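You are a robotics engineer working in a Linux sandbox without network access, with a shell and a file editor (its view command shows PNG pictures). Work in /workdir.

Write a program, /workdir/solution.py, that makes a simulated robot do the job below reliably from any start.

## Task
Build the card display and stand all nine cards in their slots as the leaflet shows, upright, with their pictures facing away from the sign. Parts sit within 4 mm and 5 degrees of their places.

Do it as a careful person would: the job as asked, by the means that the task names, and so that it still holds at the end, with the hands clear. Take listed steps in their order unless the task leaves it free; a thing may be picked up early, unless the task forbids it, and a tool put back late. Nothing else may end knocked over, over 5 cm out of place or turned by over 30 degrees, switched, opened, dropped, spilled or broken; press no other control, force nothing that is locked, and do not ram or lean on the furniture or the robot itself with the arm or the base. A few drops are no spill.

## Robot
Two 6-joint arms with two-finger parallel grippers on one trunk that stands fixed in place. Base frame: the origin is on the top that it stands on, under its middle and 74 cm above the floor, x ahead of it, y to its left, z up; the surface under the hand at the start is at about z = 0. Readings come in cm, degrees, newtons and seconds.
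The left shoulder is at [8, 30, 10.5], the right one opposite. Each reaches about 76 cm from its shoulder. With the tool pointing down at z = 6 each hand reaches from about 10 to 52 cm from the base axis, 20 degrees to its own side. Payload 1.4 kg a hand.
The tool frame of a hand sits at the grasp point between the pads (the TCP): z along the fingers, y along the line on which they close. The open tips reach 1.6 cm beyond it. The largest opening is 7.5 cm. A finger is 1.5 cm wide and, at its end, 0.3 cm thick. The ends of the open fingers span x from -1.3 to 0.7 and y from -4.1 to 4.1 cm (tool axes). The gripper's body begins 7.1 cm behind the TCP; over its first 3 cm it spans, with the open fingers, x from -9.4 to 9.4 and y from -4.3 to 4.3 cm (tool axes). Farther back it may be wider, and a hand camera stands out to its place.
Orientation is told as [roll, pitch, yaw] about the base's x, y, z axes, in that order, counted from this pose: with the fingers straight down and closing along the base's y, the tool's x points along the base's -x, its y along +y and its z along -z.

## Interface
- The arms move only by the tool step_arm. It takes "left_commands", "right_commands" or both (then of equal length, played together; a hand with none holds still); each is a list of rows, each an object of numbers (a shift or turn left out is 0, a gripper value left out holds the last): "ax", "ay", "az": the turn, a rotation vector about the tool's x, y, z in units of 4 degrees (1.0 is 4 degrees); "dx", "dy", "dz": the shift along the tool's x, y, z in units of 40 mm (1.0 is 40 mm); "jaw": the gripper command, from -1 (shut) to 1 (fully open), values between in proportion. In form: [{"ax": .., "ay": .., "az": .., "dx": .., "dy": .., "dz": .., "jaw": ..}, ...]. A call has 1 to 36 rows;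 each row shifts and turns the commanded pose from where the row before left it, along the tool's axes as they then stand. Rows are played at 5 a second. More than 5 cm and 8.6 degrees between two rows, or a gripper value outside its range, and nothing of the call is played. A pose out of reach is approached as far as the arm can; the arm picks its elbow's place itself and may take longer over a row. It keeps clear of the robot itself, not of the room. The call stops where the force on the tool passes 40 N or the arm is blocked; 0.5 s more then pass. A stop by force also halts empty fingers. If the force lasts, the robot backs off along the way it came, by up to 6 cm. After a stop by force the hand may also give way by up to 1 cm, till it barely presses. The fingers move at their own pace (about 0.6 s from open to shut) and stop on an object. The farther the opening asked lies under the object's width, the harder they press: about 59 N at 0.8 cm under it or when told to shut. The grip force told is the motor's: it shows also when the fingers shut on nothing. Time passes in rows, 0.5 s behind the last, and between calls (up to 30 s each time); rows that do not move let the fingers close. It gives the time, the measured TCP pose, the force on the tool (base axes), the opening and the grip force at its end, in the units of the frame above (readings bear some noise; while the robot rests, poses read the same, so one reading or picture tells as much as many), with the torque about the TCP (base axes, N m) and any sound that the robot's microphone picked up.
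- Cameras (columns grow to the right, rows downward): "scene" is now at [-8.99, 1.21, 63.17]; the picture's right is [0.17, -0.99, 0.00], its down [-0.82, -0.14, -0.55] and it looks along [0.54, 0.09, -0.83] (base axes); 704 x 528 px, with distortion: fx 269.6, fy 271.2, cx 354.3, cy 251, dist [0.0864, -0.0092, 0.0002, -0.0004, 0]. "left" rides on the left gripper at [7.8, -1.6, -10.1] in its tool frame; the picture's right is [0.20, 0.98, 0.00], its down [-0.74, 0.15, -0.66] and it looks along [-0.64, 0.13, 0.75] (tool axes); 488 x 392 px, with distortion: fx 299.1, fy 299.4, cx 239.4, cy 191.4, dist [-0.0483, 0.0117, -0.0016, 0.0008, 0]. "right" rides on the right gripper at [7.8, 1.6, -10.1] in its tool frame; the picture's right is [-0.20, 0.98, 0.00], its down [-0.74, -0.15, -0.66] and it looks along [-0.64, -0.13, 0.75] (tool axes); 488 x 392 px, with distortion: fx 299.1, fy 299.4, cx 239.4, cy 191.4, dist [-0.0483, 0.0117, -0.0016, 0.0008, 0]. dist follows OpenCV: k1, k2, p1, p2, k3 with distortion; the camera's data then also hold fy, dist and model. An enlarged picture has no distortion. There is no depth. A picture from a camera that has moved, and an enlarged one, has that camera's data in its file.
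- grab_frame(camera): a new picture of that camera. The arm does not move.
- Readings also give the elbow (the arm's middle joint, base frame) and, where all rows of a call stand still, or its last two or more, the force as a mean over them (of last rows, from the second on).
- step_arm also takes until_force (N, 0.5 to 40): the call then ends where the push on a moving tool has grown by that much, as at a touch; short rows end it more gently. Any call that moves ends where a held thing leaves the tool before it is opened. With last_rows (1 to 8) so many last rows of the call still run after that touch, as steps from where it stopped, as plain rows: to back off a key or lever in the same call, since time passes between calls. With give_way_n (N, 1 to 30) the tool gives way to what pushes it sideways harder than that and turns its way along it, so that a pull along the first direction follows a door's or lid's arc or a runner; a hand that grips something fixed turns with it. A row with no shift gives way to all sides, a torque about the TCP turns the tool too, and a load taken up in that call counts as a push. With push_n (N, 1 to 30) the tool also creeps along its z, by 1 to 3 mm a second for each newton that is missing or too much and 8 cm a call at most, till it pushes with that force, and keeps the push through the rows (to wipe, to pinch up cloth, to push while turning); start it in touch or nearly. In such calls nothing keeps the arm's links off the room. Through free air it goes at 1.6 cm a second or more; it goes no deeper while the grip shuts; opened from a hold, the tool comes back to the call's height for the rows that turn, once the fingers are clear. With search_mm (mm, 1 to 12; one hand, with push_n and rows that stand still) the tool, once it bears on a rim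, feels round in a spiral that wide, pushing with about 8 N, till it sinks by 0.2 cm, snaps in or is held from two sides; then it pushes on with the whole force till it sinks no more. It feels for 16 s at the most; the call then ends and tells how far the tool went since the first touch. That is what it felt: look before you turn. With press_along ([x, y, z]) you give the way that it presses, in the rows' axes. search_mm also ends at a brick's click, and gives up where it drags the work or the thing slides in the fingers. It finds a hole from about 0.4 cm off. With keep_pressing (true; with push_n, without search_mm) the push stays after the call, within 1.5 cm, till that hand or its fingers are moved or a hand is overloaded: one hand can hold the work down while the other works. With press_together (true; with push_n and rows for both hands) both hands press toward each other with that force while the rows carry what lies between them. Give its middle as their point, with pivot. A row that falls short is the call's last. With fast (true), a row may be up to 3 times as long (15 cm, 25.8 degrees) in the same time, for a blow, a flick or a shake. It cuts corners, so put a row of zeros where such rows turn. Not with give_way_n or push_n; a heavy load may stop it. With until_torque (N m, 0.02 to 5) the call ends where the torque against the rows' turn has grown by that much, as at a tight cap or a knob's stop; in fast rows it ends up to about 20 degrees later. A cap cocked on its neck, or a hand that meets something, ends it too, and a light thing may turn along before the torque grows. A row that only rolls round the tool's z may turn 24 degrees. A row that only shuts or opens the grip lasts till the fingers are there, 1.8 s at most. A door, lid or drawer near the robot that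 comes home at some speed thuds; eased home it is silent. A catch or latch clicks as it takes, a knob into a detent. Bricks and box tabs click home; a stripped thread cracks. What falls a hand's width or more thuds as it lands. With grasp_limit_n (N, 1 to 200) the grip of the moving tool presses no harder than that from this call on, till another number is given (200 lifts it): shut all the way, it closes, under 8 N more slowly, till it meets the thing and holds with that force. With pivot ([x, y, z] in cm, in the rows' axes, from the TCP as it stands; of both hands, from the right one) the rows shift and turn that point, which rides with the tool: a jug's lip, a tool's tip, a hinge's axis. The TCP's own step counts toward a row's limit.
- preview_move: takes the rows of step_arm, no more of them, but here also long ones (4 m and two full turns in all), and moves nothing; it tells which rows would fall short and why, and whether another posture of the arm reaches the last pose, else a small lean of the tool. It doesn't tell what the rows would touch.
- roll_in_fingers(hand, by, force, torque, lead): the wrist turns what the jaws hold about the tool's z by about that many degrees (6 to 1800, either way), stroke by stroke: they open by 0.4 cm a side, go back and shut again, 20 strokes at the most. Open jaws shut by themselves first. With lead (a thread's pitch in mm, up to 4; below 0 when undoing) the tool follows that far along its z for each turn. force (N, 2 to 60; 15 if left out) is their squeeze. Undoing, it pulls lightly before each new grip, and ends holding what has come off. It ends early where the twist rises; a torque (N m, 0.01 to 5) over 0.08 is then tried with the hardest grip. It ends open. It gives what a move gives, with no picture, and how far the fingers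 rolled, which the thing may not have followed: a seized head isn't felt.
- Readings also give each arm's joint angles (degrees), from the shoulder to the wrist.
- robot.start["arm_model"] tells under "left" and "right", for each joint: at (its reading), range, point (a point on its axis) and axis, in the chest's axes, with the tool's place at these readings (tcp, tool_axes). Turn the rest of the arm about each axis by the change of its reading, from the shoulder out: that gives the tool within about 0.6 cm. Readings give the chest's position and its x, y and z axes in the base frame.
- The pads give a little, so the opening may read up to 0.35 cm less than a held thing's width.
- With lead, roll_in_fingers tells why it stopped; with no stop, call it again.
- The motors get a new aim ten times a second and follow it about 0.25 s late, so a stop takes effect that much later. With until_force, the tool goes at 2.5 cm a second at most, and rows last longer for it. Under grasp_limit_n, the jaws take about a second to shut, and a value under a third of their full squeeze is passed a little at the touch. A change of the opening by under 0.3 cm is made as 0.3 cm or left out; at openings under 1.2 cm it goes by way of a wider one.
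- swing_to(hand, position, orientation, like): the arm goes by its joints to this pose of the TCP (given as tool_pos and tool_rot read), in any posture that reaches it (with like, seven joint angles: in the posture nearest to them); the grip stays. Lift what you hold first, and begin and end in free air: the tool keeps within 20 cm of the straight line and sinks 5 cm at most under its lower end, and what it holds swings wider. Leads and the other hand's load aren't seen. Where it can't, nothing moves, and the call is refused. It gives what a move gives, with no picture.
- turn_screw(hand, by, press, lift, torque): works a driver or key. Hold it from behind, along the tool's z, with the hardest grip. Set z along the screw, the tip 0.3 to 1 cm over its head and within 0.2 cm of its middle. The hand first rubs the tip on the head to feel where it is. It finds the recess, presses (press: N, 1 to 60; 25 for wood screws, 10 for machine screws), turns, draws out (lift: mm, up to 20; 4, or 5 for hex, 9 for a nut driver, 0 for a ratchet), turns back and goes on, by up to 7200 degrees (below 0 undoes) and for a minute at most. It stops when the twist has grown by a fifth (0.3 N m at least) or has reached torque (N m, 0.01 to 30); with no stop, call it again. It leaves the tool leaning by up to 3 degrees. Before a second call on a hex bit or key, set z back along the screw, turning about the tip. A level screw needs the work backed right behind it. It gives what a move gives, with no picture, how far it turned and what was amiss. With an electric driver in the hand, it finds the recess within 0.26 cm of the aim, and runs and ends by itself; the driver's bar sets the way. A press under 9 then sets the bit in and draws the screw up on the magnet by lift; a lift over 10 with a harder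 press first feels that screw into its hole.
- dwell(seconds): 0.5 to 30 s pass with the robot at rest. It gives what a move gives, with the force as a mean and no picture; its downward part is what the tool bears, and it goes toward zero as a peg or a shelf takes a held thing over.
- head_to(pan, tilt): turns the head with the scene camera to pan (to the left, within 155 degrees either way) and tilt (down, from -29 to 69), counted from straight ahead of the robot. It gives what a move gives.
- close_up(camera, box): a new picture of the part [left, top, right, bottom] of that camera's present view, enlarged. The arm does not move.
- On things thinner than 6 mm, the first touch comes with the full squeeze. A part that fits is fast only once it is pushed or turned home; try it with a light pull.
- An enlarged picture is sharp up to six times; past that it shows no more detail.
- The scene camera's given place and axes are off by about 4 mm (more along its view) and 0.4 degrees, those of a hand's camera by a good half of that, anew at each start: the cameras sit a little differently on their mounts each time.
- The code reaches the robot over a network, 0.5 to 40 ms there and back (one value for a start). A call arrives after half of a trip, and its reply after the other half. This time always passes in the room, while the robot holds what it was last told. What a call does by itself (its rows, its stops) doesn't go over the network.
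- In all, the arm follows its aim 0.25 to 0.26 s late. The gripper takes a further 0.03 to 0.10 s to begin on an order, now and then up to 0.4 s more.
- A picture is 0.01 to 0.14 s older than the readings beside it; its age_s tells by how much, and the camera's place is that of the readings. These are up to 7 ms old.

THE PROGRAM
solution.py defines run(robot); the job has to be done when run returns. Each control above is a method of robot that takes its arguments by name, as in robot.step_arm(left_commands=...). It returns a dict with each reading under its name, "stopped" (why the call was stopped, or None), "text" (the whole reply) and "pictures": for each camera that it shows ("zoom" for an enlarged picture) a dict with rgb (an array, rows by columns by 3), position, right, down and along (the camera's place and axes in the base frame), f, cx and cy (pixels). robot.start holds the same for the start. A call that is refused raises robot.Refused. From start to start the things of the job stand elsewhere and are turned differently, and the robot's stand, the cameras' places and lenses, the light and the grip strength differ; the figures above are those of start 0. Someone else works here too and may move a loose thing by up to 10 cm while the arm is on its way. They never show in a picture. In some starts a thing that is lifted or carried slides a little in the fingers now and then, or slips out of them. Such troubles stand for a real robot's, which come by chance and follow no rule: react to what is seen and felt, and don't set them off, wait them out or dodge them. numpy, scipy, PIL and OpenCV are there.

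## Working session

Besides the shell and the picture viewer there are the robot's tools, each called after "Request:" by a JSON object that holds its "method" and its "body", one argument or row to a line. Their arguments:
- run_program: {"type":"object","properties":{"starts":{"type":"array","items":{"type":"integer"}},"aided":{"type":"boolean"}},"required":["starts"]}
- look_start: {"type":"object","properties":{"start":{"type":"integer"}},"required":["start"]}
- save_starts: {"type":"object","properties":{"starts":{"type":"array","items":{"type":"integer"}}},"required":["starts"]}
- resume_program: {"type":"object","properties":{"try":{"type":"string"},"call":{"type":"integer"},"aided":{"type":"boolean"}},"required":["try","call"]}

Start 0 reads:
clock: 0.0
left_tool_pos: [39.58, 29.63, 11.46]
left_tool_rot: [-0.2, 1.2, 0.1]
left_contact_force: [-0.7, -0.3, -0.4]
left_torque: [0.03, 0.01, -0.01]
left_width: 7.5
left_grasp_force: 0.2
left_joint angles: [0.5, 25.3, 0.0, 76.2, 79.8, 89.7, 0.5]
left_elbow: [19.28, 29.9, 34.41]
right_tool_pos: [39.75, -29.6, 12.05]
right_tool_rot: [0.3, 1.7, -0.1]
right_contact_force: [-0.4, -0.7, -0.4]
right_torque: [0.02, -0.01, 0.02]
right_width: 7.5
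right_grasp_force: 0.1
right_joint angles: [0.5, 26.3, 0.0, 73.5, 81.9, 89.7, 0.5]
right_elbow: [19.69, -29.91, 34.21]
chest position: [0.01, -0.01, 10.5]
chest axes: [[1.0, 0.0, 0.0], [0.0, 1.0, 0.0], [0.0, 0.0, 1.0]]
head pan, tilt: [9.8, 56.5]
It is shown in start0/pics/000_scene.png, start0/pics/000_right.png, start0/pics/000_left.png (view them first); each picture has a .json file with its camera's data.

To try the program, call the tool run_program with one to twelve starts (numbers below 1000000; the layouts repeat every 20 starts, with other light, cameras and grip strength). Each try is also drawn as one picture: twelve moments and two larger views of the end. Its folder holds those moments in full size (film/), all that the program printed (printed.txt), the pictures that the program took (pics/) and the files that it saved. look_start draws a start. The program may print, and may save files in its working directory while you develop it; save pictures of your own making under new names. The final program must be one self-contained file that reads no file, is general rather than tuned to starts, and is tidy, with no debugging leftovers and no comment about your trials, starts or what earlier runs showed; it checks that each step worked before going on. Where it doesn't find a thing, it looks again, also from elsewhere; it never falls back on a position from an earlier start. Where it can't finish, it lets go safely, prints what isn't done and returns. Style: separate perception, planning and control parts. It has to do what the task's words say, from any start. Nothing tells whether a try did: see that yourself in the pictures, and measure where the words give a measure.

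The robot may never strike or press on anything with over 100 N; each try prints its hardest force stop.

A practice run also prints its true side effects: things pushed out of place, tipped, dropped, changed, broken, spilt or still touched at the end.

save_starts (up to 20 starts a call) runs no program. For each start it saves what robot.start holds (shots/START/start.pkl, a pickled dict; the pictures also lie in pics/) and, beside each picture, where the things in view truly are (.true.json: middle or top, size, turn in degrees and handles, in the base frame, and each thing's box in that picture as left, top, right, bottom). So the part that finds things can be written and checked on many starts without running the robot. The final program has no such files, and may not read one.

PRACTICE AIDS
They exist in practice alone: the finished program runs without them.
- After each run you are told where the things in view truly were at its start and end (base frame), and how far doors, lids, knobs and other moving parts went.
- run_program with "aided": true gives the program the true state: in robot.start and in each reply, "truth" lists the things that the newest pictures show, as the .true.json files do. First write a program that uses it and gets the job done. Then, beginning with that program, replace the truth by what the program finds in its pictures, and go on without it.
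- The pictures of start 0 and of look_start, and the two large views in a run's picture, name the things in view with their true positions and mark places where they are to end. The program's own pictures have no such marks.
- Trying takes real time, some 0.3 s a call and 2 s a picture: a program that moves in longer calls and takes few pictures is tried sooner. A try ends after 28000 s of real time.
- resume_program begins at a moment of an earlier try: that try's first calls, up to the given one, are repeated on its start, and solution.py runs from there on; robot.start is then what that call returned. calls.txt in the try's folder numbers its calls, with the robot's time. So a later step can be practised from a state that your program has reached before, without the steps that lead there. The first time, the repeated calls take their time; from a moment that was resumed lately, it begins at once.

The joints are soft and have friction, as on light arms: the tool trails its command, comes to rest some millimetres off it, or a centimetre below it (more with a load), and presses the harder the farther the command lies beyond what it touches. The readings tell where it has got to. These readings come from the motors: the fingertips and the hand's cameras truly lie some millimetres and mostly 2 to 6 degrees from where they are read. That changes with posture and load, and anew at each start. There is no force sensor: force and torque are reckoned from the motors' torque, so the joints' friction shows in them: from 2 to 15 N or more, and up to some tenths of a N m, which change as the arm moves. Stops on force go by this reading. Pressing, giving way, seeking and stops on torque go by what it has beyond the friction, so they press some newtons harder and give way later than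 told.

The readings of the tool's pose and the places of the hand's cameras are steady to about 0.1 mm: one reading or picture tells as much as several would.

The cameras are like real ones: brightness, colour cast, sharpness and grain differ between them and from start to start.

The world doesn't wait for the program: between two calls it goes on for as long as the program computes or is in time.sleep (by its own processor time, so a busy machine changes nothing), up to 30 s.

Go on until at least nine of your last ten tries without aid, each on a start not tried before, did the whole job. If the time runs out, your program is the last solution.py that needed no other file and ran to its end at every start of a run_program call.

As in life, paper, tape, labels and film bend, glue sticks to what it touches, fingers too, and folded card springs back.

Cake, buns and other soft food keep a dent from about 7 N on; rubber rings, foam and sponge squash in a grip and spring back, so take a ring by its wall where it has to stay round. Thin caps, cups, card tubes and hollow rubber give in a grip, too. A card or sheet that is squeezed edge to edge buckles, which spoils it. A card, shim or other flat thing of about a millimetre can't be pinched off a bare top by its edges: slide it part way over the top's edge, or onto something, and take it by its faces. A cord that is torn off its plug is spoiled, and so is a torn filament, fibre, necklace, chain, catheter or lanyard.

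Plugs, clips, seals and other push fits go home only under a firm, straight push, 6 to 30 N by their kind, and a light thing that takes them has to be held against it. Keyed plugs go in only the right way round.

```bash
cd /workdir; ls -laR . | head -50; cat start0/pics/*.json; nproc; free -g; python3 -c "import cv2, scipy, numpy; print(cv2.__version__, scipy.__version__, numpy.__version__)"
```

```text
.:
total 16
drwxr-xr-x  4 agent agent 4096 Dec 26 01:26 .
drwxr-xr-x 22 root  root  4096 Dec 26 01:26 ..
drwxr-xr-x  2 agent agent 4096 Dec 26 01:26 pics
drwxr-xr-x  3 agent agent 4096 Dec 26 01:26 start0

./pics:
total 8
drwxr-xr-x 2 agent agent 4096 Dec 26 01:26 .
drwxr-xr-x 4 agent agent 4096 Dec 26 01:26 ..

./start0:
total 12
drwxr-xr-x 3 agent agent 4096 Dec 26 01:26 .
drwxr-xr-x 4 agent agent 4096 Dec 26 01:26 ..
drwxr-xr-x 2 agent agent 4096 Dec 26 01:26 pics

./start0/pics:
total 1112
drwxr-xr-x 2 agent agent   4096 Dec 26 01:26 .
drwxr-xr-x 3 agent agent   4096 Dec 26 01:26 ..
-rw-r--r-- 1 agent agent    275 Jan  1  1970 000_left.json
-rw-r--r-- 1 agent agent 237264 Jan  1  1970 000_left.png
-rw-r--r-- 1 agent agent    275 Jan  1  1970 000_right.json
-rw-r--r-- 1 agent agent 309255 Jan  1  1970 000_right.png
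-rw-r--r-- 1 agent agent    273 Jan  1  1970 000_scene.json
-rw-r--r-- 1 agent agent 565758 Jan  1  1970 000_scene.png
{"position": [32.01, 28.06, 21.75], "right": [-0.2045, 0.9789, -0.0009], "down": [0.7528, 0.1578, 0.6392], "along": [0.6257, 0.1301, -0.7691], "f": 299.1, "cx": 239.4, "cy": 191.4, "fy": 299.4, "dist": [-0.0483, 0.0117, -0.0016, 0.0008, 0], "model": "radial", "age_s": 0.049}{"position": [32.18, -27.96, 22.32], "right": [0.2041, 0.979, -0.0022], "down": [0.758, -0.1565, 0.6332], "along": [0.6195, -0.1309, -0.7739], "f": 299.1, "cx": 239.4, "cy": 191.4, "fy": 299.4, "dist": [-0.0483, 0.0117, -0.0016, 0.0008, 0], "model": "radial", "age_s": 0.051}{"position": [-8.99, 1.21, 63.17], "right": [0.1701, -0.9854, 0.0], "down": [-0.8219, -0.1418, -0.5517], "along": [0.5436, 0.0938, -0.8341], "f": 269.6, "cx": 354.3, "cy": 251.0, "fy": 271.2, "dist": [0.0864, -0.0092, 0.0002, -0.0004, 0], "model": "radial", "age_s": 0.025}2
               total        used        free      shared  buff/cache   available
Mem:               3           0           3           0           0           3
Swap:              0           0           0
4.12.0 1.16.1 2.3.5
```

View /workdir/start0/pics/000_scene.png

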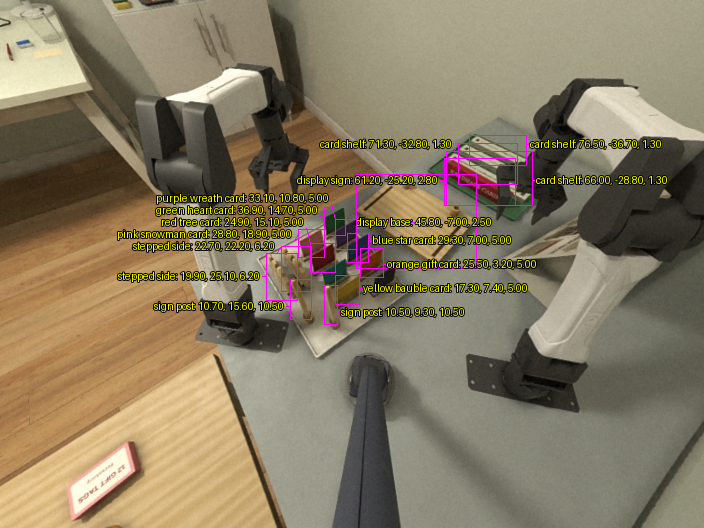

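View /workdir/start0/pics/000_right.png

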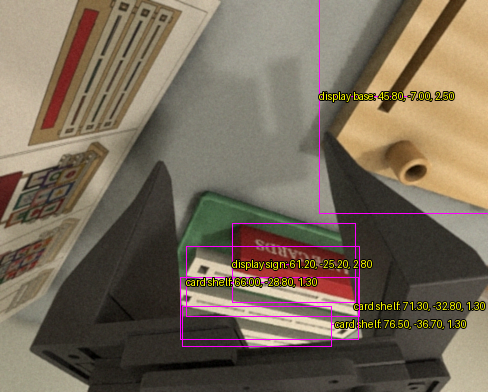

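View /workdir/start0/pics/000_left.png

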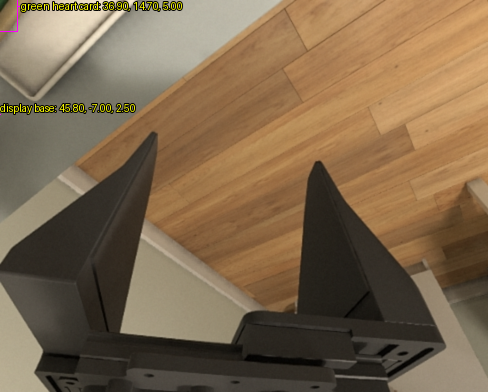

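Request:
{"method": "save_starts", "body": {
  "starts": [0,1,2,3,4,5,6,7,8,9,10,11,12,13,14,15,16,17,18,19]
}}

```text
shots/0: start.pkl, pics/000_scene.true.json, pics/000_right.true.json, pics/000_left.true.json
shots/1: start.pkl, pics/000_scene.true.json, pics/000_right.true.json, pics/000_left.true.json
shots/2: start.pkl, pics/000_scene.true.json, pics/000_right.true.json, pics/000_left.true.json
shots/3: start.pkl, pics/000_scene.true.json, pics/000_right.true.json, pics/000_left.true.json
shots/4: start.pkl, pics/000_scene.true.json, pics/000_right.true.json, pics/000_left.true.json
shots/5: start.pkl, pics/000_scene.true.json, pics/000_right.true.json, pics/000_left.true.json
shots/6: start.pkl, pics/000_scene.true.json, pics/000_right.true.json, pics/000_left.true.json
shots/7: start.pkl, pics/000_scene.true.json, pics/000_right.true.json, pics/000_left.true.json
shots/8: start.pkl, pics/000_scene.true.json, pics/000_right.true.json, pics/000_left.true.json
shots/9: start.pkl, pics/000_scene.true.json, pics/000_right.true.json, pics/000_left.true.json
shots/10: start.pkl, pics/000_scene.true.json, pics/000_right.true.json, pics/000_left.true.json
shots/11: start.pkl, pics/000_scene.true.json, pics/000_right.true.json, pics/000_left.true.json
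shots/12: start.pkl, pics/000_scene.true.json, pics/000_right.true.json, pics/000_left.true.json
shots/13: start.pkl, pics/000_scene.true.json, pics/000_right.true.json, pics/000_left.true.json
shots/14: start.pkl, pics/000_scene.true.json, pics/000_right.true.json, pics/000_left.true.json
shots/15: start.pkl, pics/000_scene.true.json, pics/000_right.true.json, pics/000_left.true.json
shots/16: start.pkl, pics/000_scene.true.json, pics/000_right.true.json, pics/000_left.true.json
shots/17: start.pkl, pics/000_scene.true.json, pics/000_right.true.json, pics/000_left.true.json
shots/18: start.pkl, pics/000_scene.true.json, pics/000_right.true.json, pics/000_left.true.json
shots/19: start.pkl, pics/000_scene.true.json, pics/000_right.true.json, pics/000_left.true.json
```

Request:
{"method": "look_start", "body": {
  "start": 1
}}

```text
clock: 0.0
left_tool_pos: [39.62, 29.57, 11.5]
left_tool_rot: [-0.4, 1.0, -0.1]
left_contact_force: [0.2, -0.5, -0.4]
left_torque: [-0.01, 0.0, 0.02]
left_width: 7.49
left_grasp_force: 0.1
left_joint angles: [0.5, 25.2, 0.0, 76.2, 79.6, 89.6, 0.4]
left_elbow: [19.22, 29.92, 34.4]
right_tool_pos: [39.84, -29.63, 12.04]
right_tool_rot: [0.3, 1.4, -0.1]
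right_contact_force: [-0.5, 0.7, -0.9]
right_torque: [-0.02, 0.01, 0.02]
right_width: 7.49
right_grasp_force: 0.1
right_joint angles: [0.4, 26.2, 0.0, 73.5, 81.7, 89.7, 0.5]
right_elbow: [19.72, -29.92, 34.18]
chest position: [-0.0, 0.01, 10.49]
chest axes: [[1.0, 0.0, 0.0], [0.0, 1.0, 0.0], [0.0, 0.0, 1.0]]
pictures: runs/002_start1/pics/000_scene.png, runs/002_start1/pics/000_right.png, runs/002_start1/pics/000_left.png
```

```bash
cd /workdir; ls -R shots/0 runs; cat shots/0/pics/000_scene.true.json; echo; python3 -c "
import pickle
d=pickle.load(open('shots/0/start.pkl','rb'))
for k,v in d.items():
    if k=='pictures':
        for c,p in v.items(): print(c,{kk:(vv if kk!='rgb' else vv.shape) for kk,vv in p.items()})
    else: print(k,repr(v))
"
```

```text
runs:
002_start1

runs/002_start1:
pics

runs/002_start1/pics:
000_left.json
000_left.png
000_right.json
000_right.png
000_scene.json
000_scene.png

shots/0:
pics
start.pkl

shots/0/pics:
000_left.json
000_left.png
000_left.true.json
000_right.json
000_right.png
000_right.true.json
000_scene.json
000_scene.png
000_scene.true.json
{"time_s": 0.0, "things": [{"name": "display base", "centre": [45.8, -7.0, 2.5], "size": [28.0, 20.0, 5.0], "yaw": -123.0, "tilt": 0, "foot_top_z": [0.0, 5.0], "box": [356, 174, 476, 268]}, {"name": "stepped side", "centre": [22.7, 22.2, 6.2], "size": [0.9, 13.5, 11.4], "yaw": 135.0, "tilt": 0, "foot_top_z": [0.5, 11.9], "box": [281, 246, 311, 291]}, {"name": "sign post", "centre": [10.5, 9.3, 10.5], "size": [1.2, 1.2, 20.0], "yaw": 135.0, "tilt": 0, "foot_top_z": [0.5, 20.5], "box": [324, 285, 337, 324]}, {"name": "stepped side", "centre": [19.9, 25.1, 6.2], "size": [0.9, 13.5, 11.4], "yaw": 135.0, "tilt": 0, "foot_top_z": [0.5, 11.9], "box": [266, 253, 297, 300]}, {"name": "sign post",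 "centre": [10.7, 15.6, 10.5], "size": [1.2, 1.2, 20.0], "yaw": 135.0, "tilt": 0, "foot_top_z": [0.5, 20.5], "box": [290, 279, 311, 319]}, {"name": "display sign", "centre": [61.2, -25.2, 2.8], "size": [21.0, 2.2, 4.5], "yaw": -127.0, "tilt": 0, "foot_top_z": [0.5, 5.0], "box": [444, 158, 515, 205]}, {"name": "card shelf", "centre": [76.5, -36.7, 1.3], "size": [27.0, 3.6, 1.6], "yaw": -127.0, "tilt": 0, "foot_top_z": [0.5, 2.1], "box": [469, 135, 526, 165]}, {"name": "red tree card", "centre": [24.9, 15.1, 5.0], "size": [6.4, 0.2, 8.5], "yaw": 135.0, "tilt": 0, "foot_top_z": [0.7, 9.2], "box": [310, 243, 335, 272]}, {"name": "blue star card", "centre": [29.3, 7.0, 5.0], "size": [6.4, 0.2, 8.5], "yaw": 135.0, "tilt": 0, "foot_top_z": [0.7, 9.2], "box": [347, 233, 368, 262]}, {"name": "yellow bauble card", "centre": [17.3, 7.4, 5.0], "size": [6.4, 0.2, 8.5], "yaw": 135.0, "tilt": 0, "foot_top_z": [0.7, 9.2], "box": [335, 275, 359, 304]}, {"name": "card shelf", "centre": [71.3, -32.8, 1.3], "size": [27.0, 3.6, 1.6], "yaw": -127.0, "tilt": 0, "foot_top_z": [0.5, 2.1], "box": [458, 143, 517, 184]}, {"name": "green heart card", "centre": [36.9, 14.7, 5.0], "size": [6.4, 0.2, 8.5], "yaw": 135.0, "tilt": 0, "foot_top_z": [0.7, 9.2], "box": [324, 207, 345, 235]}, {"name": "pink snowman card", "centre": [28.8, 18.9, 5.0], "size": [6.4, 0.2, 8.5], "yaw": 135.0, "tilt": 0, "foot_top_z": [0.7, 9.2], "box": [298, 229, 324, 257]}, {"name": "purple wreath card", "centre": [33.1, 10.8, 5.0], "size": [6.4, 0.2, 8.5], "yaw": 135.0, "tilt": 0, "foot_top_z": [0.7, 9.2], "box": [335, 219, 356, 249]}, {"name": "card shelf", "centre": [66.0, -28.8, 1.3], "size": [27.0, 3.6, 1.6], "yaw": -127.0, "tilt": 0, "foot_top_z": [0.5, 2.1], "box": [446, 151, 532, 205]}, {"name": "orange gift card", "centre":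 [25.5, 3.2, 5.0], "size": [6.4, 0.2, 8.5], "yaw": 135.0, "tilt": 0, "foot_top_z": [0.7, 9.2], "box": [360, 248, 383, 277]}]}
stopped None
text 'clock: 0.0\nleft_tool_pos: [39.58, 29.63, 11.46]\nleft_tool_rot: [-0.2, 1.2, 0.1]\nleft_contact_force: [-0.7, -0.3, -0.4]\nleft_torque: [0.03, 0.01, -0.01]\nleft_width: 7.5\nleft_grasp_force: 0.2\nleft_joint angles: [0.5, 25.3, 0.0, 76.2, 79.8, 89.7, 0.5]\nleft_elbow: [19.28, 29.9, 34.41]\nright_tool_pos: [39.75, -29.6, 12.05]\nright_tool_rot: [0.3, 1.7, -0.1]\nright_contact_force: [-0.4, -0.7, -0.4]\nright_torque: [0.02, -0.01, 0.02]\nright_width: 7.5\nright_grasp_force: 0.1\nright_joint angles: [0.5, 26.3, 0.0, 73.5, 81.9, 89.7, 0.5]\nright_elbow: [19.69, -29.91, 34.21]\nchest position: [0.01, -0.01, 10.5]\nchest axes: [[1.0, 0.0, 0.0], [0.0, 1.0, 0.0], [0.0, 0.0, 1.0]]\nhead pan, tilt: [9.8, 56.5]'
clock 0.0
left_tool_pos [39.58, 29.63, 11.46]
left_tool_rot [-0.2, 1.2, 0.1]
left_contact_force [-0.7, -0.3, -0.4]
left_torque [0.03, 0.01, -0.01]
left_width 7.5
left_grasp_force 0.2
left_joint angles [0.5, 25.3, 0.0, 76.2, 79.8, 89.7, 0.5]
left_elbow [19.28, 29.9, 34.41]
right_tool_pos [39.75, -29.6, 12.05]
right_tool_rot [0.3, 1.7, -0.1]
right_contact_force [-0.4, -0.7, -0.4]
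right_torque [0.02, -0.01, 0.02]
right_width 7.5
right_grasp_force 0.1
right_joint angles [0.5, 26.3, 0.0, 73.5, 81.9, 89.7, 0.5]
right_elbow [19.69, -29.91, 34.21]
chest position [0.01, -0.01, 10.5]
chest axes [[1.0, 0.0, 0.0], [0.0, 1.0, 0.0], [0.0, 0.0, 1.0]]
head pan, tilt [9.8, 56.5]
scene {'position': array([-8.99,  1.21, 63.17]), 'right': array([ 0.1701, -0.9854,  0.    ]), 'down': array([-0.8219, -0.1418, -0.5517]), 'along': array([ 0.5436,  0.0938, -0.8341]), 'f': 269.6, 'cx': 354.3, 'cy': 251.0, 'fy': 271.2, 'dist': array([ 0.0864, -0.0092,  0.0002, -0.0004,  0.    ]), 'model': 'radial', 'age_s': 0.025, 'rgb': (528, 704, 3)}
right {'position': array([ 32.18, -27.96,  22.32]), 'right': array([ 0.2041,  0.979 , -0.0022]), 'down': array([ 0.758 , -0.1565,  0.6332]), 'along': array([ 0.6195, -0.1309, -0.7739]), 'f': 299.1, 'cx': 239.4, 'cy': 191.4, 'fy': 299.4, 'dist': array([-0.0483,  0.0117, -0.0016,  0.0008,  0.    ]), 'model': 'radial', 'age_s': 0.051, 'rgb': (392, 488, 3)}
left {'position': array([32.01, 28.06, 21.75]), 'right': array([-2.045e-01,  9.789e-01, -9.000e-04]), 'down': array([0.7528, 0.1578, 0.6392]), 'along': array([ 0.6257,  0.1301, -0.7691]), 'f': 299.1, 'cx': 239.4, 'cy': 191.4, 'fy': 299.4, 'dist': array([-0.0483,  0.0117, -0.0016,  0.0008,  0.    ]), 'model': 'radial', 'age_s': 0.049, 'rgb': (392, 488, 3)}
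arm_model {'left': {'at': [0.46, 25.27, 0.0, 76.18, 79.79, 89.74, 0.54], 'range': [[-148.0, 173.0], [-88.0, 118.0], [0.0, 0.0], [2.0, 175.0], [-88.0, 88.0], [2.0, 178.0], [-118.0, 118.0]], 'point': [[6.0, 30.0, -4.09], [8.0, 29.98, 0.0], [8.0, 29.98, 0.0], [19.27, 29.89, 23.88], [44.47, 29.69, 24.89], [48.26, 29.66, 17.41], [44.24, 29.68, 13.97]], 'axis': [[0.0, 0.0, -1.0], [0.008, 1.0, 0.0], [0.0, 0.0, 0.0], [0.008, 1.0, 0.0], [0.008, 1.0, 0.0], [0.9997, -0.008, -0.0217], [0.0217, 0.0043, 0.9998]], 'slides': [False, False, False, False, False, False, False], 'tcp': [39.55, 29.62, 0.96], 'tool_axes': [[-0.9998, -0.0014, 0.0217], [-0.0015, 1.0, -0.0043], [-0.0217, -0.0043, -0.9998]]}, 'right': {'at': [0.45, 26.29, 0.0, 73.48, 81.95, 89.67, 0.54], 'range': [[-148.0, 173.0], [-88.0, 118.0], [0.0, 0.0], [2.0, 175.0], [-88.0, 88.0], [2.0, 178.0], [-118.0, 118.0]], 'point': [[6.0, -30.0, -4.09], [8.0, -29.98, 0.0], [8.0, -29.98, 0.0], [19.69, -29.89, 23.67], [44.85, -29.69, 25.43], [48.58, -29.66, 17.92], [44.53, -29.68, 14.51]], 'axis': [[0.0, 0.0, 1.0], [-0.0079, 1.0, 0.0], [0.0, 0.0, 0.0], [-0.0079, 1.0, 0.0], [-0.0079, 1.0, 0.0], [-0.9995, -0.0079, 0.0298], [-0.0299, 0.0055, -0.9995]], 'slides': [False, False, False, False, False, False, False], 'tcp': [39.74, -29.6, 1.54], 'tool_axes': [[-0.9996, 0.0015, 0.0299], [0.0017, 1.0, 0.0054], [-0.0299, 0.0055, -0.9995]]}}
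```

View /workdir/runs/002_start1/pics/000_scene.png

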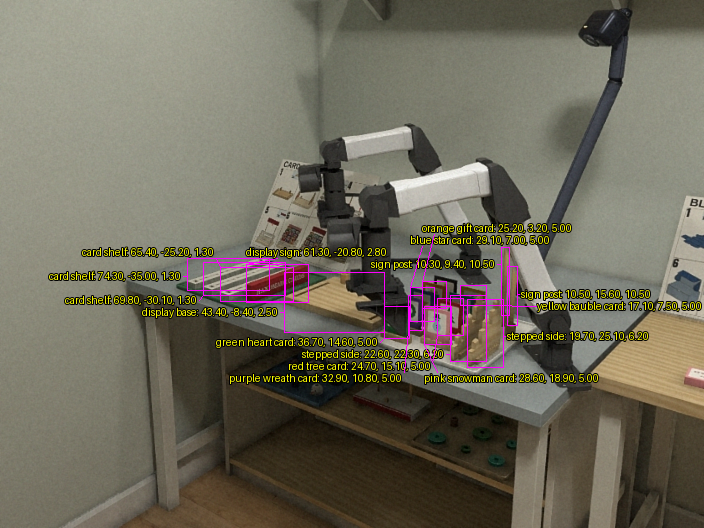

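```bash
cd /workdir; mkdir -p dev view; cat > dev/sheet.py <<'E'
import sys,cv2,numpy as np
def sheet(files,out,cols=3,scale=1.0):
    ims=[cv2.imread(f) for f in files]
    ims=[cv2.resize(i,None,fx=scale,fy=scale,interpolation=cv2.INTER_AREA if scale<1 else cv2.INTER_CUBIC) for i in ims]
    h=max(i.shape[0] for i in ims);w=max(i.shape[1] for i in ims)
    rows=(len(ims)+cols-1)//cols
    S=np.zeros((rows*h,cols*w,3),np.uint8)
    for k,(i,f) in enumerate(zip(ims,files)):
        r,c=divmod(k,cols);S[r*h:r*h+i.shape[0],c*w:c*w+i.shape[1]]=i
        cv2.putText(S,f[-30:],(c*w+3,r*h+14),0,0.45,(0,255,255),1)
    cv2.imwrite(out,S)
if __name__=='__main__':
    sheet(sys.argv[4:],sys.argv[1],int(sys.argv[2]),float(sys.argv[3]))
E
python3 dev/sheet.py view/a.png 3 0.9 $(for i in 1 2 3 4 5 6 7 8 9; do echo shots/$i/pics/000_scene.png; done)
python3 dev/sheet.py view/b.png 3 0.9 $(for i in 10 11 12 13 14 15 16 17 18 19; do echo shots/$i/pics/000_scene.png; done)
python3 - <<'E'
import pickle,json
for s in range(20):
    d=pickle.load(open(f'shots/{s}/start.pkl','rb'))
    p=d['pictures']['scene']
    print(s,d.get('head pan, tilt'),p['position'],p['along'],p['f'],p['rgb'].shape, [ (c,d['pictures'][c]['f'],d['pictures'][c]['rgb'].shape) for c in d['pictures'] if c!='scene'], d['left_tool_pos'],d['right_tool_pos'])
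for s in range(20):
    T={}
    for c in ['scene','left','right']:
        for t in json.load(open(f'shots/{s}/pics/000_{c}.true.json'))['things']:
            T[(t['name'],tuple(t['centre']))]=t
    print('---',s)
    for k in sorted(T): 
        t=T[k]
        if 'card' not in t['name'] or 'shelf' in t['name'] or s<2 or 'red' in t['name']: print('  ',t['name'],t['centre'],t['size'],t['yaw'])
E
```

```text
0 [9.8, 56.5] [-8.99  1.21 63.17] [ 0.5436  0.0938 -0.8341] 269.6 (528, 704, 3) [('right', 299.1, (392, 488, 3)), ('left', 299.1, (392, 488, 3))] [39.58, 29.63, 11.46] [39.75, -29.6, 12.05]
1 None [ 68.16 161.05  66.63] [-0.1409 -0.946  -0.2919] 722.5 (528, 704, 3) [('right', 299.1, (392, 488, 3)), ('left', 299.1, (392, 488, 3))] [39.62, 29.57, 11.5] [39.84, -29.63, 12.04]
2 None [131.52   8.68  55.58] [-0.8801 -0.1219 -0.4589] 567.8 (528, 704, 3) [('right', 299.1, (392, 488, 3)), ('left', 299.1, (392, 488, 3))] [39.65, 29.59, 11.53] [39.74, -29.61, 12.07]
3 None [ 78.1  -10.38 113.18] [-0.3271  0.03   -0.9445] 476.5 (528, 704, 3) [('right', 299.1, (392, 488, 3)), ('left', 299.1, (392, 488, 3))] [39.75, 29.62, 11.79] [39.7, -29.6, 12.14]
4 None [ 21.22 104.06  90.87] [ 0.1305 -0.8016 -0.5835] 722.5 (528, 704, 3) [('right', 299.1, (392, 488, 3)), ('left', 299.1, (392, 488, 3))] [39.62, 29.6, 10.97] [39.82, -29.6, 12.65]
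5 None [ 52.49  22.55 111.09] [-0.1177 -0.2262 -0.9669] 519.5 (528, 704, 3) [('right', 299.1, (392, 488, 3)), ('left', 299.1, (392, 488, 3))] [39.67, 29.56, 11.58] [39.73, -29.66, 12.15]
6 None [ -3.18 265.28  85.41] [ 0.1649 -0.9549 -0.2471] 722.5 (528, 704, 3) [('right', 299.1, (392, 488, 3)), ('left', 299.1, (392, 488, 3))] [39.6, 29.6, 12.05] [39.71, -29.63, 12.63]
7 None [40.57 75.62 71.04] [-0.0372 -0.7896 -0.6125] 696.9 (528, 704, 3) [('right', 299.1, (392, 488, 3)), ('left', 299.1, (392, 488, 3))] [39.55, 29.64, 11.47] [39.68, -29.6, 12.07]
8 [-0.7, 55.9] [-8.82 -0.09 63.24] [ 0.56   -0.0069 -0.8285] 344.4 (528, 704, 3) [('right', 299.1, (392, 488, 3)), ('left', 299.1, (392, 488, 3))] [39.81, 29.66, 10.34] [39.79, -29.73, 12.75]
9 None [ 70.96  25.67 108.88] [-0.2533 -0.2762 -0.9271] 638.7 (528, 704, 3) [('right', 299.1, (392, 488, 3)), ('left', 299.1, (392, 488, 3))] [39.63, 29.6, 11.18] [39.84, -29.61, 12.04]
10 None [ 64.75 122.82  50.98] [-0.1682 -0.9498 -0.2637] 722.5 (528, 704, 3) [('right', 299.1, (392, 488, 3)), ('left', 299.1, (392, 488, 3))] [39.66, 29.57, 11.56] [39.72, -29.56, 12.09]
11 None [ 89.65 204.97  79.51] [-0.199  -0.9387 -0.2814] 722.5 (528, 704, 3) [('right', 299.1, (392, 488, 3)), ('left', 299.1, (392, 488, 3))] [39.87, 29.58, 12.09] [39.77, -29.6, 12.09]
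12 [5.5, 49.4] [-8.2   0.75 64.1 ] [ 0.6479  0.0623 -0.7592] 309.3 (528, 704, 3) [('right', 299.1, (392, 488, 3)), ('left', 299.1, (392, 488, 3))] [39.75, 29.53, 11.55] [39.8, -29.56, 12.03]
13 [9.4, 58.1] [-9.15  1.13 62.97] [ 0.5207  0.0859 -0.8494] 356.8 (528, 704, 3) [('right', 299.1, (392, 488, 3)), ('left', 299.1, (392, 488, 3))] [39.67, 29.58, 11.17] [39.83, -29.67, 11.99]
14 None [ 66.49   8.36 118.16] [-0.1718 -0.1076 -0.9792] 494.4 (528, 704, 3) [('right', 299.1, (392, 488, 3)), ('left', 299.1, (392, 488, 3))] [39.64, 29.59, 11.49] [39.7, -29.6, 12.08]
15 None [ 98.64   2.99 144.31] [-0.3803 -0.0946 -0.92  ] 722.5 (528, 704, 3) [('right', 299.1, (392, 488, 3)), ('left', 299.1, (392, 488, 3))] [39.78, 29.54, 12.35] [39.69, -29.62, 12.5]
16 None [111.93  -8.24  96.5 ] [-0.6175 -0.0161 -0.7864] 518.8 (528, 704, 3) [('right', 299.1, (392, 488, 3)), ('left', 299.1, (392, 488, 3))] [39.68, 29.6, 11.54] [39.68, -29.67, 12.07]
17 None [42.57 77.37 71.95] [-0.0494 -0.7963 -0.6028] 706.2 (528, 704, 3) [('right', 299.1, (392, 488, 3)), ('left', 299.1, (392, 488, 3))] [39.75, 29.54, 11.53] [39.73, -29.63, 12.08]
18 None [ 65.24 153.71  87.54] [-0.1268 -0.9002 -0.4165] 722.5 (528, 704, 3) [('right', 299.1, (392, 488, 3)), ('left', 299.1, (392, 488, 3))] [39.72, 29.6, 11.54] [39.74, -29.58, 12.05]
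19 None [ 88.62 203.48  85.38] [-0.1958 -0.9304 -0.3098] 722.5 (528, 704, 3) [('right', 299.1, (392, 488, 3)), ('left', 299.1, (392, 488, 3))] [39.3, 29.57, 11.5] [39.79, -29.6, 11.99]
--- 0
   blue star card [29.3, 7.0, 5.0] [6.4, 0.2, 8.5] 135.0
   card shelf [66.0, -28.8, 1.3] [27.0, 3.6, 1.6] -127.0
   card shelf [71.3, -32.8, 1.3] [27.0, 3.6, 1.6] -127.0
   card shelf [76.5, -36.7, 1.3] [27.0, 3.6, 1.6] -127.0
   display base [45.8, -7.0, 2.5] [28.0, 20.0, 5.0] -123.0
   display sign [61.2, -25.2, 2.8] [21.0, 2.2, 4.5] -127.0
   green heart card [36.9, 14.7, 5.0] [6.4, 0.2, 8.5] 135.0
   orange gift card [25.5, 3.2, 5.0] [6.4, 0.2, 8.5] 135.0
   pink snowman card [28.8, 18.9, 5.0] [6.4, 0.2, 8.5] 135.0
   purple wreath card [33.1, 10.8, 5.0] [6.4, 0.2, 8.5] 135.0
   red tree card [24.9, 15.1, 5.0] [6.4, 0.2, 8.5] 135.0
   sign post [10.5, 9.3, 10.5] [1.2, 1.2, 20.0] 135.0
   sign post [10.7, 15.6, 10.5] [1.2, 1.2, 20.0] 135.0
   stepped side [19.9, 25.1, 6.2] [0.9, 13.5, 11.4] 135.0
   stepped side [22.7, 22.2, 6.2] [0.9, 13.5, 11.4] 135.0
   yellow bauble card [17.3, 7.4, 5.0] [6.4, 0.2, 8.5] 135.0
--- 1
   blue star card [29.1, 7.0, 5.0] [6.4, 0.2, 8.5] 135.0
   card shelf [65.4, -25.2, 1.3] [27.0, 3.6, 1.6] -138.0
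   card shelf [69.8, -30.1, 1.3] [27.0, 3.6, 1.6] -138.0
   card shelf [74.3, -35.0, 1.3] [27.0, 3.6, 1.6] -138.0
   display base [43.4, -8.4, 2.5] [28.0, 20.0, 5.0] 133.0
   display sign [61.3, -20.8, 2.8] [21.0, 2.2, 4.5] -138.0
   green heart card [36.7, 14.6, 5.0] [6.4, 0.2, 8.5] 135.0
   orange gift card [25.2, 3.2, 5.0] [6.4, 0.2, 8.5] 135.0
   pink snowman card [28.6, 18.9, 5.0] [6.4, 0.2, 8.5] 135.0
   purple wreath card [32.9, 10.8, 5.0] [6.4, 0.2, 8.5] 135.0
   red tree card [24.7, 15.1, 5.0] [6.4, 0.2, 8.5] 135.0
   sign post [10.3, 9.4, 10.5] [1.2, 1.2, 20.0] 135.0
   sign post [10.5, 15.6, 10.5] [1.2, 1.2, 20.0] 135.0
   stepped side [19.7, 25.1, 6.2] [0.9, 13.5, 11.4] 135.0
   stepped side [22.6, 22.3, 6.2] [0.9, 13.5, 11.4] 135.0
   yellow bauble card [17.1, 7.5, 5.0] [6.4, 0.2, 8.5] 135.0
--- 2
   card shelf [65.2, -25.8, 1.3] [27.0, 3.6, 1.6] -140.0
   card shelf [69.4, -30.8, 1.3] [27.0, 3.6, 1.6] -140.0
   card shelf [73.7, -35.9, 1.3] [27.0, 3.6, 1.6] -140.0
   display base [42.0, -10.4, 2.5] [28.0, 20.0, 5.0] 139.0
   display sign [61.3, -21.2, 2.8] [21.0, 2.2, 4.5] -140.0
   red tree card [24.7, 15.1, 5.0] [6.4, 0.2, 8.5] 135.0
   sign post [10.3, 9.4, 10.5] [1.2, 1.2, 20.0] 135.0
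   sign post [10.5, 15.6, 10.5] [1.2, 1.2, 20.0] 135.0
   stepped side [19.7, 25.1, 6.2] [0.9, 13.5, 11.4] 135.0
   stepped side [22.6, 22.3, 6.2] [0.9, 13.5, 11.4] 135.0
--- 3
   card shelf [63.7, -27.2, 1.3] [27.0, 3.6, 1.6] -131.0
   card shelf [68.7, -31.6, 1.3] [27.0, 3.6, 1.6] -131.0
   card shelf [73.7, -35.9, 1.3] [27.0, 3.6, 1.6] -131.0
   display base [43.7, -9.5, 2.5] [28.0, 20.0, 5.0] 136.0
   display sign [59.2, -23.2, 2.8] [21.0, 2.2, 4.5] -131.0
   red tree card [25.1, 15.9, 5.0] [6.4, 0.2, 8.5] 141.0
   sign post [10.9, 14.9, 10.5] [1.2, 1.2, 20.0] 141.0
   sign post [11.3, 8.7, 10.5] [1.2, 1.2, 20.0] 141.0
   stepped side [19.1, 25.3, 6.2] [0.9, 13.5, 11.4] 141.0
   stepped side [22.2, 22.7, 6.2] [0.9, 13.5, 11.4] 141.0
--- 4
   card shelf [64.7, -27.4, 1.3] [27.0, 3.6, 1.6] -138.0
   card shelf [69.1, -32.3, 1.3] [27.0, 3.6, 1.6] -138.0
   card shelf [73.5, -37.3, 1.3] [27.0, 3.6, 1.6] -138.0
   display base [45.9, -8.6, 2.5] [28.0, 20.0, 5.0] 25.0
   display sign [60.7, -23.0, 2.8] [21.0, 2.2, 4.5] -138.0
   red tree card [24.7, 15.1, 5.0] [6.4, 0.2, 8.5] 135.0
   sign post [10.3, 9.4, 10.5] [1.2, 1.2, 20.0] 135.0
   sign post [10.5, 15.6, 10.5] [1.2, 1.2, 20.0] 135.0
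   stepped side [19.7, 25.1, 6.2] [0.9, 13.5, 11.4] 135.0
   stepped side [22.6, 22.3, 6.2] [0.9, 13.5, 11.4] 135.0
--- 5
   card shelf [63.7, -26.7, 1.3] [27.0, 3.6, 1.6] -138.0
   card shelf [68.1, -31.7, 1.3] [27.0, 3.6, 1.6] -138.0
   card shelf [72.5, -36.6, 1.3] [27.0, 3.6, 1.6] -138.0
   display base [43.1, -9.2, 2.5] [28.0, 20.0, 5.0] 136.0
   display sign [59.7, -22.3, 2.8] [21.0, 2.2, 4.5] -138.0
   red tree card [24.7, 15.1, 5.0] [6.4, 0.2, 8.5] 135.0
   sign post [10.3, 9.4, 10.5] [1.2, 1.2, 20.0] 135.0
   sign post [10.5, 15.6, 10.5] [1.2, 1.2, 20.0] 135.0
   stepped side [19.7, 25.1, 6.2] [0.9, 13.5, 11.4] 135.0
   stepped side [22.6, 22.3, 6.2] [0.9, 13.5, 11.4] 135.0
--- 6
   card shelf [66.2, -28.1, 1.3] [27.0, 3.6, 1.6] -142.0
   card shelf [70.3, -33.3, 1.3] [27.0, 3.6, 1.6] -142.0
   card shelf [74.4, -38.5, 1.3] [27.0, 3.6, 1.6] -142.0
   display base [46.1, -7.5, 2.5] [28.0, 20.0, 5.0] 125.0
   display sign [62.5, -23.4, 2.8] [21.0, 2.2, 4.5] -142.0
   red tree card [24.7, 15.1, 5.0] [6.4, 0.2, 8.5] 135.0
   sign post [10.3, 9.4, 10.5] [1.2, 1.2, 20.0] 135.0
   sign post [10.5, 15.6, 10.5] [1.2, 1.2, 20.0] 135.0
   stepped side [19.7, 25.1, 6.2] [0.9, 13.5, 11.4] 135.0
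   stepped side [22.6, 22.3, 6.2] [0.9, 13.5, 11.4] 135.0
--- 7
   card shelf [65.3, -29.0, 1.3] [27.0, 3.6, 1.6] -136.0
   card shelf [69.9, -33.7, 1.3] [27.0, 3.6, 1.6] -136.0
   card shelf [74.5, -38.5, 1.3] [27.0, 3.6, 1.6] -136.0
   display base [45.6, -6.1, 2.5] [28.0, 20.0, 5.0] 59.0
   display sign [61.1, -24.7, 2.8] [21.0, 2.2, 4.5] -136.0
   red tree card [24.7, 15.1, 5.0] [6.4, 0.2, 8.5] 135.0
   sign post [10.3, 9.4, 10.5] [1.2, 1.2, 20.0] 135.0
   sign post [10.5, 15.6, 10.5] [1.2, 1.2, 20.0] 135.0
   stepped side [19.7, 25.1, 6.2] [0.9, 13.5, 11.4] 135.0
   stepped side [22.6, 22.3, 6.2] [0.9, 13.5, 11.4] 135.0
--- 8
   card shelf [63.0, -28.2, 1.3] [27.0, 3.6, 1.6] -135.0
   card shelf [67.7, -32.9, 1.3] [27.0, 3.6, 1.6] -135.0
   card shelf [72.3, -37.5, 1.3] [27.0, 3.6, 1.6] -135.0
   display base [43.1, -10.7, 2.5] [28.0, 20.0, 5.0] 129.0
   display sign [58.7, -24.0, 2.8] [21.0, 2.2, 4.5] -135.0
   red tree card [24.7, 15.1, 5.0] [6.4, 0.2, 8.5] 135.0
   sign post [10.3, 9.4, 10.5] [1.2, 1.2, 20.0] 135.0
   sign post [10.5, 15.6, 10.5] [1.2, 1.2, 20.0] 135.0
   stepped side [19.7, 25.1, 6.2] [0.9, 13.5, 11.4] 135.0
   stepped side [22.6, 22.3, 6.2] [0.9, 13.5, 11.4] 135.0
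--- 9
   card shelf [65.7, -27.1, 1.3] [27.0, 3.6, 1.6] -143.0
   card shelf [69.7, -32.3, 1.3] [27.0, 3.6, 1.6] -143.0
   card shelf [73.7, -37.6, 1.3] [27.0, 3.6, 1.6] -143.0
   display base [46.9, -6.6, 2.5] [28.0, 20.0, 5.0] 58.0
   display sign [62.1, -22.3, 2.8] [21.0, 2.2, 4.5] -143.0
   red tree card [25.7, 14.9, 5.0] [6.4, 0.2, 8.5] 138.0
   sign post [11.5, 8.5, 10.5] [1.2, 1.2, 20.0] 138.0
   sign post [11.5, 14.7, 10.5] [1.2, 1.2, 20.0] 138.0
   stepped side [20.2, 24.7, 6.2] [0.9, 13.5, 11.4] 138.0
   stepped side [23.1, 22.0, 6.2] [0.9, 13.5, 11.4] 138.0
--- 10
   card shelf [65.2, -27.1, 1.3] [27.0, 3.6, 1.6] -142.0
   card shelf [69.3, -32.3, 1.3] [27.0, 3.6, 1.6] -142.0
   card shelf [73.4, -37.5, 1.3] [27.0, 3.6, 1.6] -142.0
   display base [42.6, -9.6, 2.5] [28.0, 20.0, 5.0] 130.0
   display sign [61.5, -22.4, 2.8] [21.0, 2.2, 4.5] -142.0
   red tree card [24.7, 15.1, 5.0] [6.4, 0.2, 8.5] 135.0
   sign post [10.3, 9.4, 10.5] [1.2, 1.2, 20.0] 135.0
   sign post [10.5, 15.6, 10.5] [1.2, 1.2, 20.0] 135.0
   stepped side [19.7, 25.1, 6.2] [0.9, 13.5, 11.4] 135.0
   stepped side [22.6, 22.3, 6.2] [0.9, 13.5, 11.4] 135.0
--- 11
   card shelf [64.6, -26.4, 1.3] [27.0, 3.6, 1.6] -132.0
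   card shelf [69.5, -30.8, 1.3] [27.0, 3.6, 1.6] -132.0
   card shelf [74.4, -35.2, 1.3] [27.0, 3.6, 1.6] -132.0
   display base [42.0, -9.8, 2.5] [28.0, 20.0, 5.0] 132.0
   display sign [60.1, -22.4, 2.8] [21.0, 2.2, 4.5] -132.0
   red tree card [24.7, 15.1, 5.0] [6.4, 0.2, 8.5] 135.0
   sign post [10.3, 9.4, 10.5] [1.2, 1.2, 20.0] 135.0
   sign post [10.5, 15.6, 10.5] [1.2, 1.2, 20.0] 135.0
   stepped side [19.7, 25.1, 6.2] [0.9, 13.5, 11.4] 135.0
   stepped side [22.6, 22.3, 6.2] [0.9, 13.5, 11.4] 135.0
--- 12
   card shelf [66.3, -27.2, 1.3] [27.0, 3.6, 1.6] -136.0
   card shelf [70.9, -32.0, 1.3] [27.0, 3.6, 1.6] -136.0
   card shelf [75.5, -36.7, 1.3] [27.0, 3.6, 1.6] -136.0
   display base [46.7, -8.4, 2.5] [28.0, 20.0, 5.0] 138.0
   display sign [62.1, -22.9, 2.8] [21.0, 2.2, 4.5] -136.0
   red tree card [25.5, 15.0, 5.0] [6.4, 0.2, 8.5] 137.0
   sign post [11.2, 8.7, 10.5] [1.2, 1.2, 20.0] 137.0
   sign post [11.3, 15.0, 10.5] [1.2, 1.2, 20.0] 137.0
   stepped side [20.1, 24.8, 6.2] [0.9, 13.5, 11.4] 137.0
   stepped side [23.1, 22.0, 6.2] [0.9, 13.5, 11.4] 137.0
--- 13
   card shelf [66.1, -26.9, 1.3] [27.0, 3.6, 1.6] -140.0
   card shelf [70.4, -31.9, 1.3] [27.0, 3.6, 1.6] -140.0
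   card shelf [74.7, -36.9, 1.3] [27.0, 3.6, 1.6] -140.0
   display base [46.1, -8.3, 2.5] [28.0, 20.0, 5.0] -155.0
   display sign [62.2, -22.3, 2.8] [21.0, 2.2, 4.5] -140.0
   red tree card [26.3, 14.7, 5.0] [6.4, 0.2, 8.5] 134.0
   sign post [11.7, 9.2, 10.5] [1.2, 1.2, 20.0] 134.0
   sign post [12.1, 15.4, 10.5] [1.2, 1.2, 20.0] 134.0
   stepped side [21.4, 24.7, 6.2] [0.9, 13.5, 11.4] 134.0
   stepped side [24.2, 21.9, 6.2] [0.9, 13.5, 11.4] 134.0
--- 14
   card shelf [65.1, -25.7, 1.3] [27.0, 3.6, 1.6] -135.0
   card shelf [69.8, -30.3, 1.3] [27.0, 3.6, 1.6] -135.0
   card shelf [74.5, -35.0, 1.3] [27.0, 3.6, 1.6] -135.0
   display base [44.6, -7.1, 2.5] [28.0, 20.0, 5.0] 138.0
   display sign [60.8, -21.4, 2.8] [21.0, 2.2, 4.5] -135.0
   red tree card [24.7, 15.1, 5.0] [6.4, 0.2, 8.5] 135.0
   sign post [10.3, 9.4, 10.5] [1.2, 1.2, 20.0] 135.0
   sign post [10.5, 15.6, 10.5] [1.2, 1.2, 20.0] 135.0
   stepped side [19.7, 25.1, 6.2] [0.9, 13.5, 11.4] 135.0
   stepped side [22.6, 22.3, 6.2] [0.9, 13.5, 11.4] 135.0
--- 15
   card shelf [65.5, -28.6, 1.3] [27.0, 3.6, 1.6] -137.0
   card shelf [70.0, -33.4, 1.3] [27.0, 3.6, 1.6] -137.0
   card shelf [74.5, -38.2, 1.3] [27.0, 3.6, 1.6] -137.0
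   display base [43.2, -10.4, 2.5] [28.0, 20.0, 5.0] 127.0
   display sign [61.4, -24.2, 2.8] [21.0, 2.2, 4.5] -137.0
   red tree card [24.7, 15.1, 5.0] [6.4, 0.2, 8.5] 135.0
   sign post [10.3, 9.4, 10.5] [1.2, 1.2, 20.0] 135.0
   sign post [10.5, 15.6, 10.5] [1.2, 1.2, 20.0] 135.0
   stepped side [19.7, 25.1, 6.2] [0.9, 13.5, 11.4] 135.0
   stepped side [22.6, 22.3, 6.2] [0.9, 13.5, 11.4] 135.0
--- 16
   card shelf [64.0, -27.0, 1.3] [27.0, 3.6, 1.6] -133.0
   card shelf [68.8, -31.5, 1.3] [27.0, 3.6, 1.6] -133.0
   card shelf [73.7, -36.0, 1.3] [27.0, 3.6, 1.6] -133.0
   display base [41.9, -10.9, 2.5] [28.0, 20.0, 5.0] 132.0
   display sign [59.7, -22.9, 2.8] [21.0, 2.2, 4.5] -133.0
   red tree card [24.7, 15.1, 5.0] [6.4, 0.2, 8.5] 135.0
   sign post [10.3, 9.4, 10.5] [1.2, 1.2, 20.0] 135.0
   sign post [10.5, 15.6, 10.5] [1.2, 1.2, 20.0] 135.0
   stepped side [19.7, 25.1, 6.2] [0.9, 13.5, 11.4] 135.0
   stepped side [22.6, 22.3, 6.2] [0.9, 13.5, 11.4] 135.0
--- 17
   card shelf [63.7, -27.6, 1.3] [27.0, 3.6, 1.6] -135.0
   card shelf [68.4, -32.3, 1.3] [27.0, 3.6, 1.6] -135.0
   card shelf [73.1, -36.9, 1.3] [27.0, 3.6, 1.6] -135.0
   display base [43.8, -11.6, 2.5] [28.0, 20.0, 5.0] 134.0
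   display sign [59.5, -23.4, 2.8] [21.0, 2.2, 4.5] -135.0
   red tree card [25.8, 14.5, 5.0] [6.4, 0.2, 8.5] 132.0
   sign post [11.1, 9.4, 10.5] [1.2, 1.2, 20.0] 132.0
   sign post [11.7, 15.6, 10.5] [1.2, 1.2, 20.0] 132.0
   stepped side [21.3, 24.7, 6.2] [0.9, 13.5, 11.4] 132.0
   stepped side [24.0, 21.7, 6.2] [0.9, 13.5, 11.4] 132.0
--- 18
   card shelf [65.2, -29.1, 1.3] [27.0, 3.6, 1.6] -134.0
   card shelf [69.9, -33.7, 1.3] [27.0, 3.6, 1.6] -134.0
   card shelf [74.6, -38.3, 1.3] [27.0, 3.6, 1.6] -134.0
   display base [43.1, -11.7, 2.5] [28.0, 20.0, 5.0] 133.0
   display sign [60.9, -24.8, 2.8] [21.0, 2.2, 4.5] -134.0
   red tree card [24.7, 15.1, 5.0] [6.4, 0.2, 8.5] 135.0
   sign post [10.3, 9.4, 10.5] [1.2, 1.2, 20.0] 135.0
   sign post [10.5, 15.6, 10.5] [1.2, 1.2, 20.0] 135.0
   stepped side [19.7, 25.1, 6.2] [0.9, 13.5, 11.4] 135.0
   stepped side [22.6, 22.3, 6.2] [0.9, 13.5, 11.4] 135.0
--- 19
   card shelf [64.0, -27.9, 1.3] [27.0, 3.6, 1.6] -135.0
   card shelf [68.7, -32.6, 1.3] [27.0, 3.6, 1.6] -135.0
   card shelf [73.3, -37.3, 1.3] [27.0, 3.6, 1.6] -135.0
   display base [46.3, -8.0, 2.5] [28.0, 20.0, 5.0] 140.0
   display sign [59.8, -23.7, 2.8] [21.0, 2.2, 4.5] -135.0
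   red tree card [24.7, 15.1, 5.0] [6.4, 0.2, 8.5] 135.0
   sign post [10.3, 9.4, 10.5] [1.2, 1.2, 20.0] 135.0
   sign post [10.5, 15.6, 10.5] [1.2, 1.2, 20.0] 135.0
   stepped side [19.7, 25.1, 6.2] [0.9, 13.5, 11.4] 135.0
   stepped side [22.6, 22.3, 6.2] [0.9, 13.5, 11.4] 135.0
```

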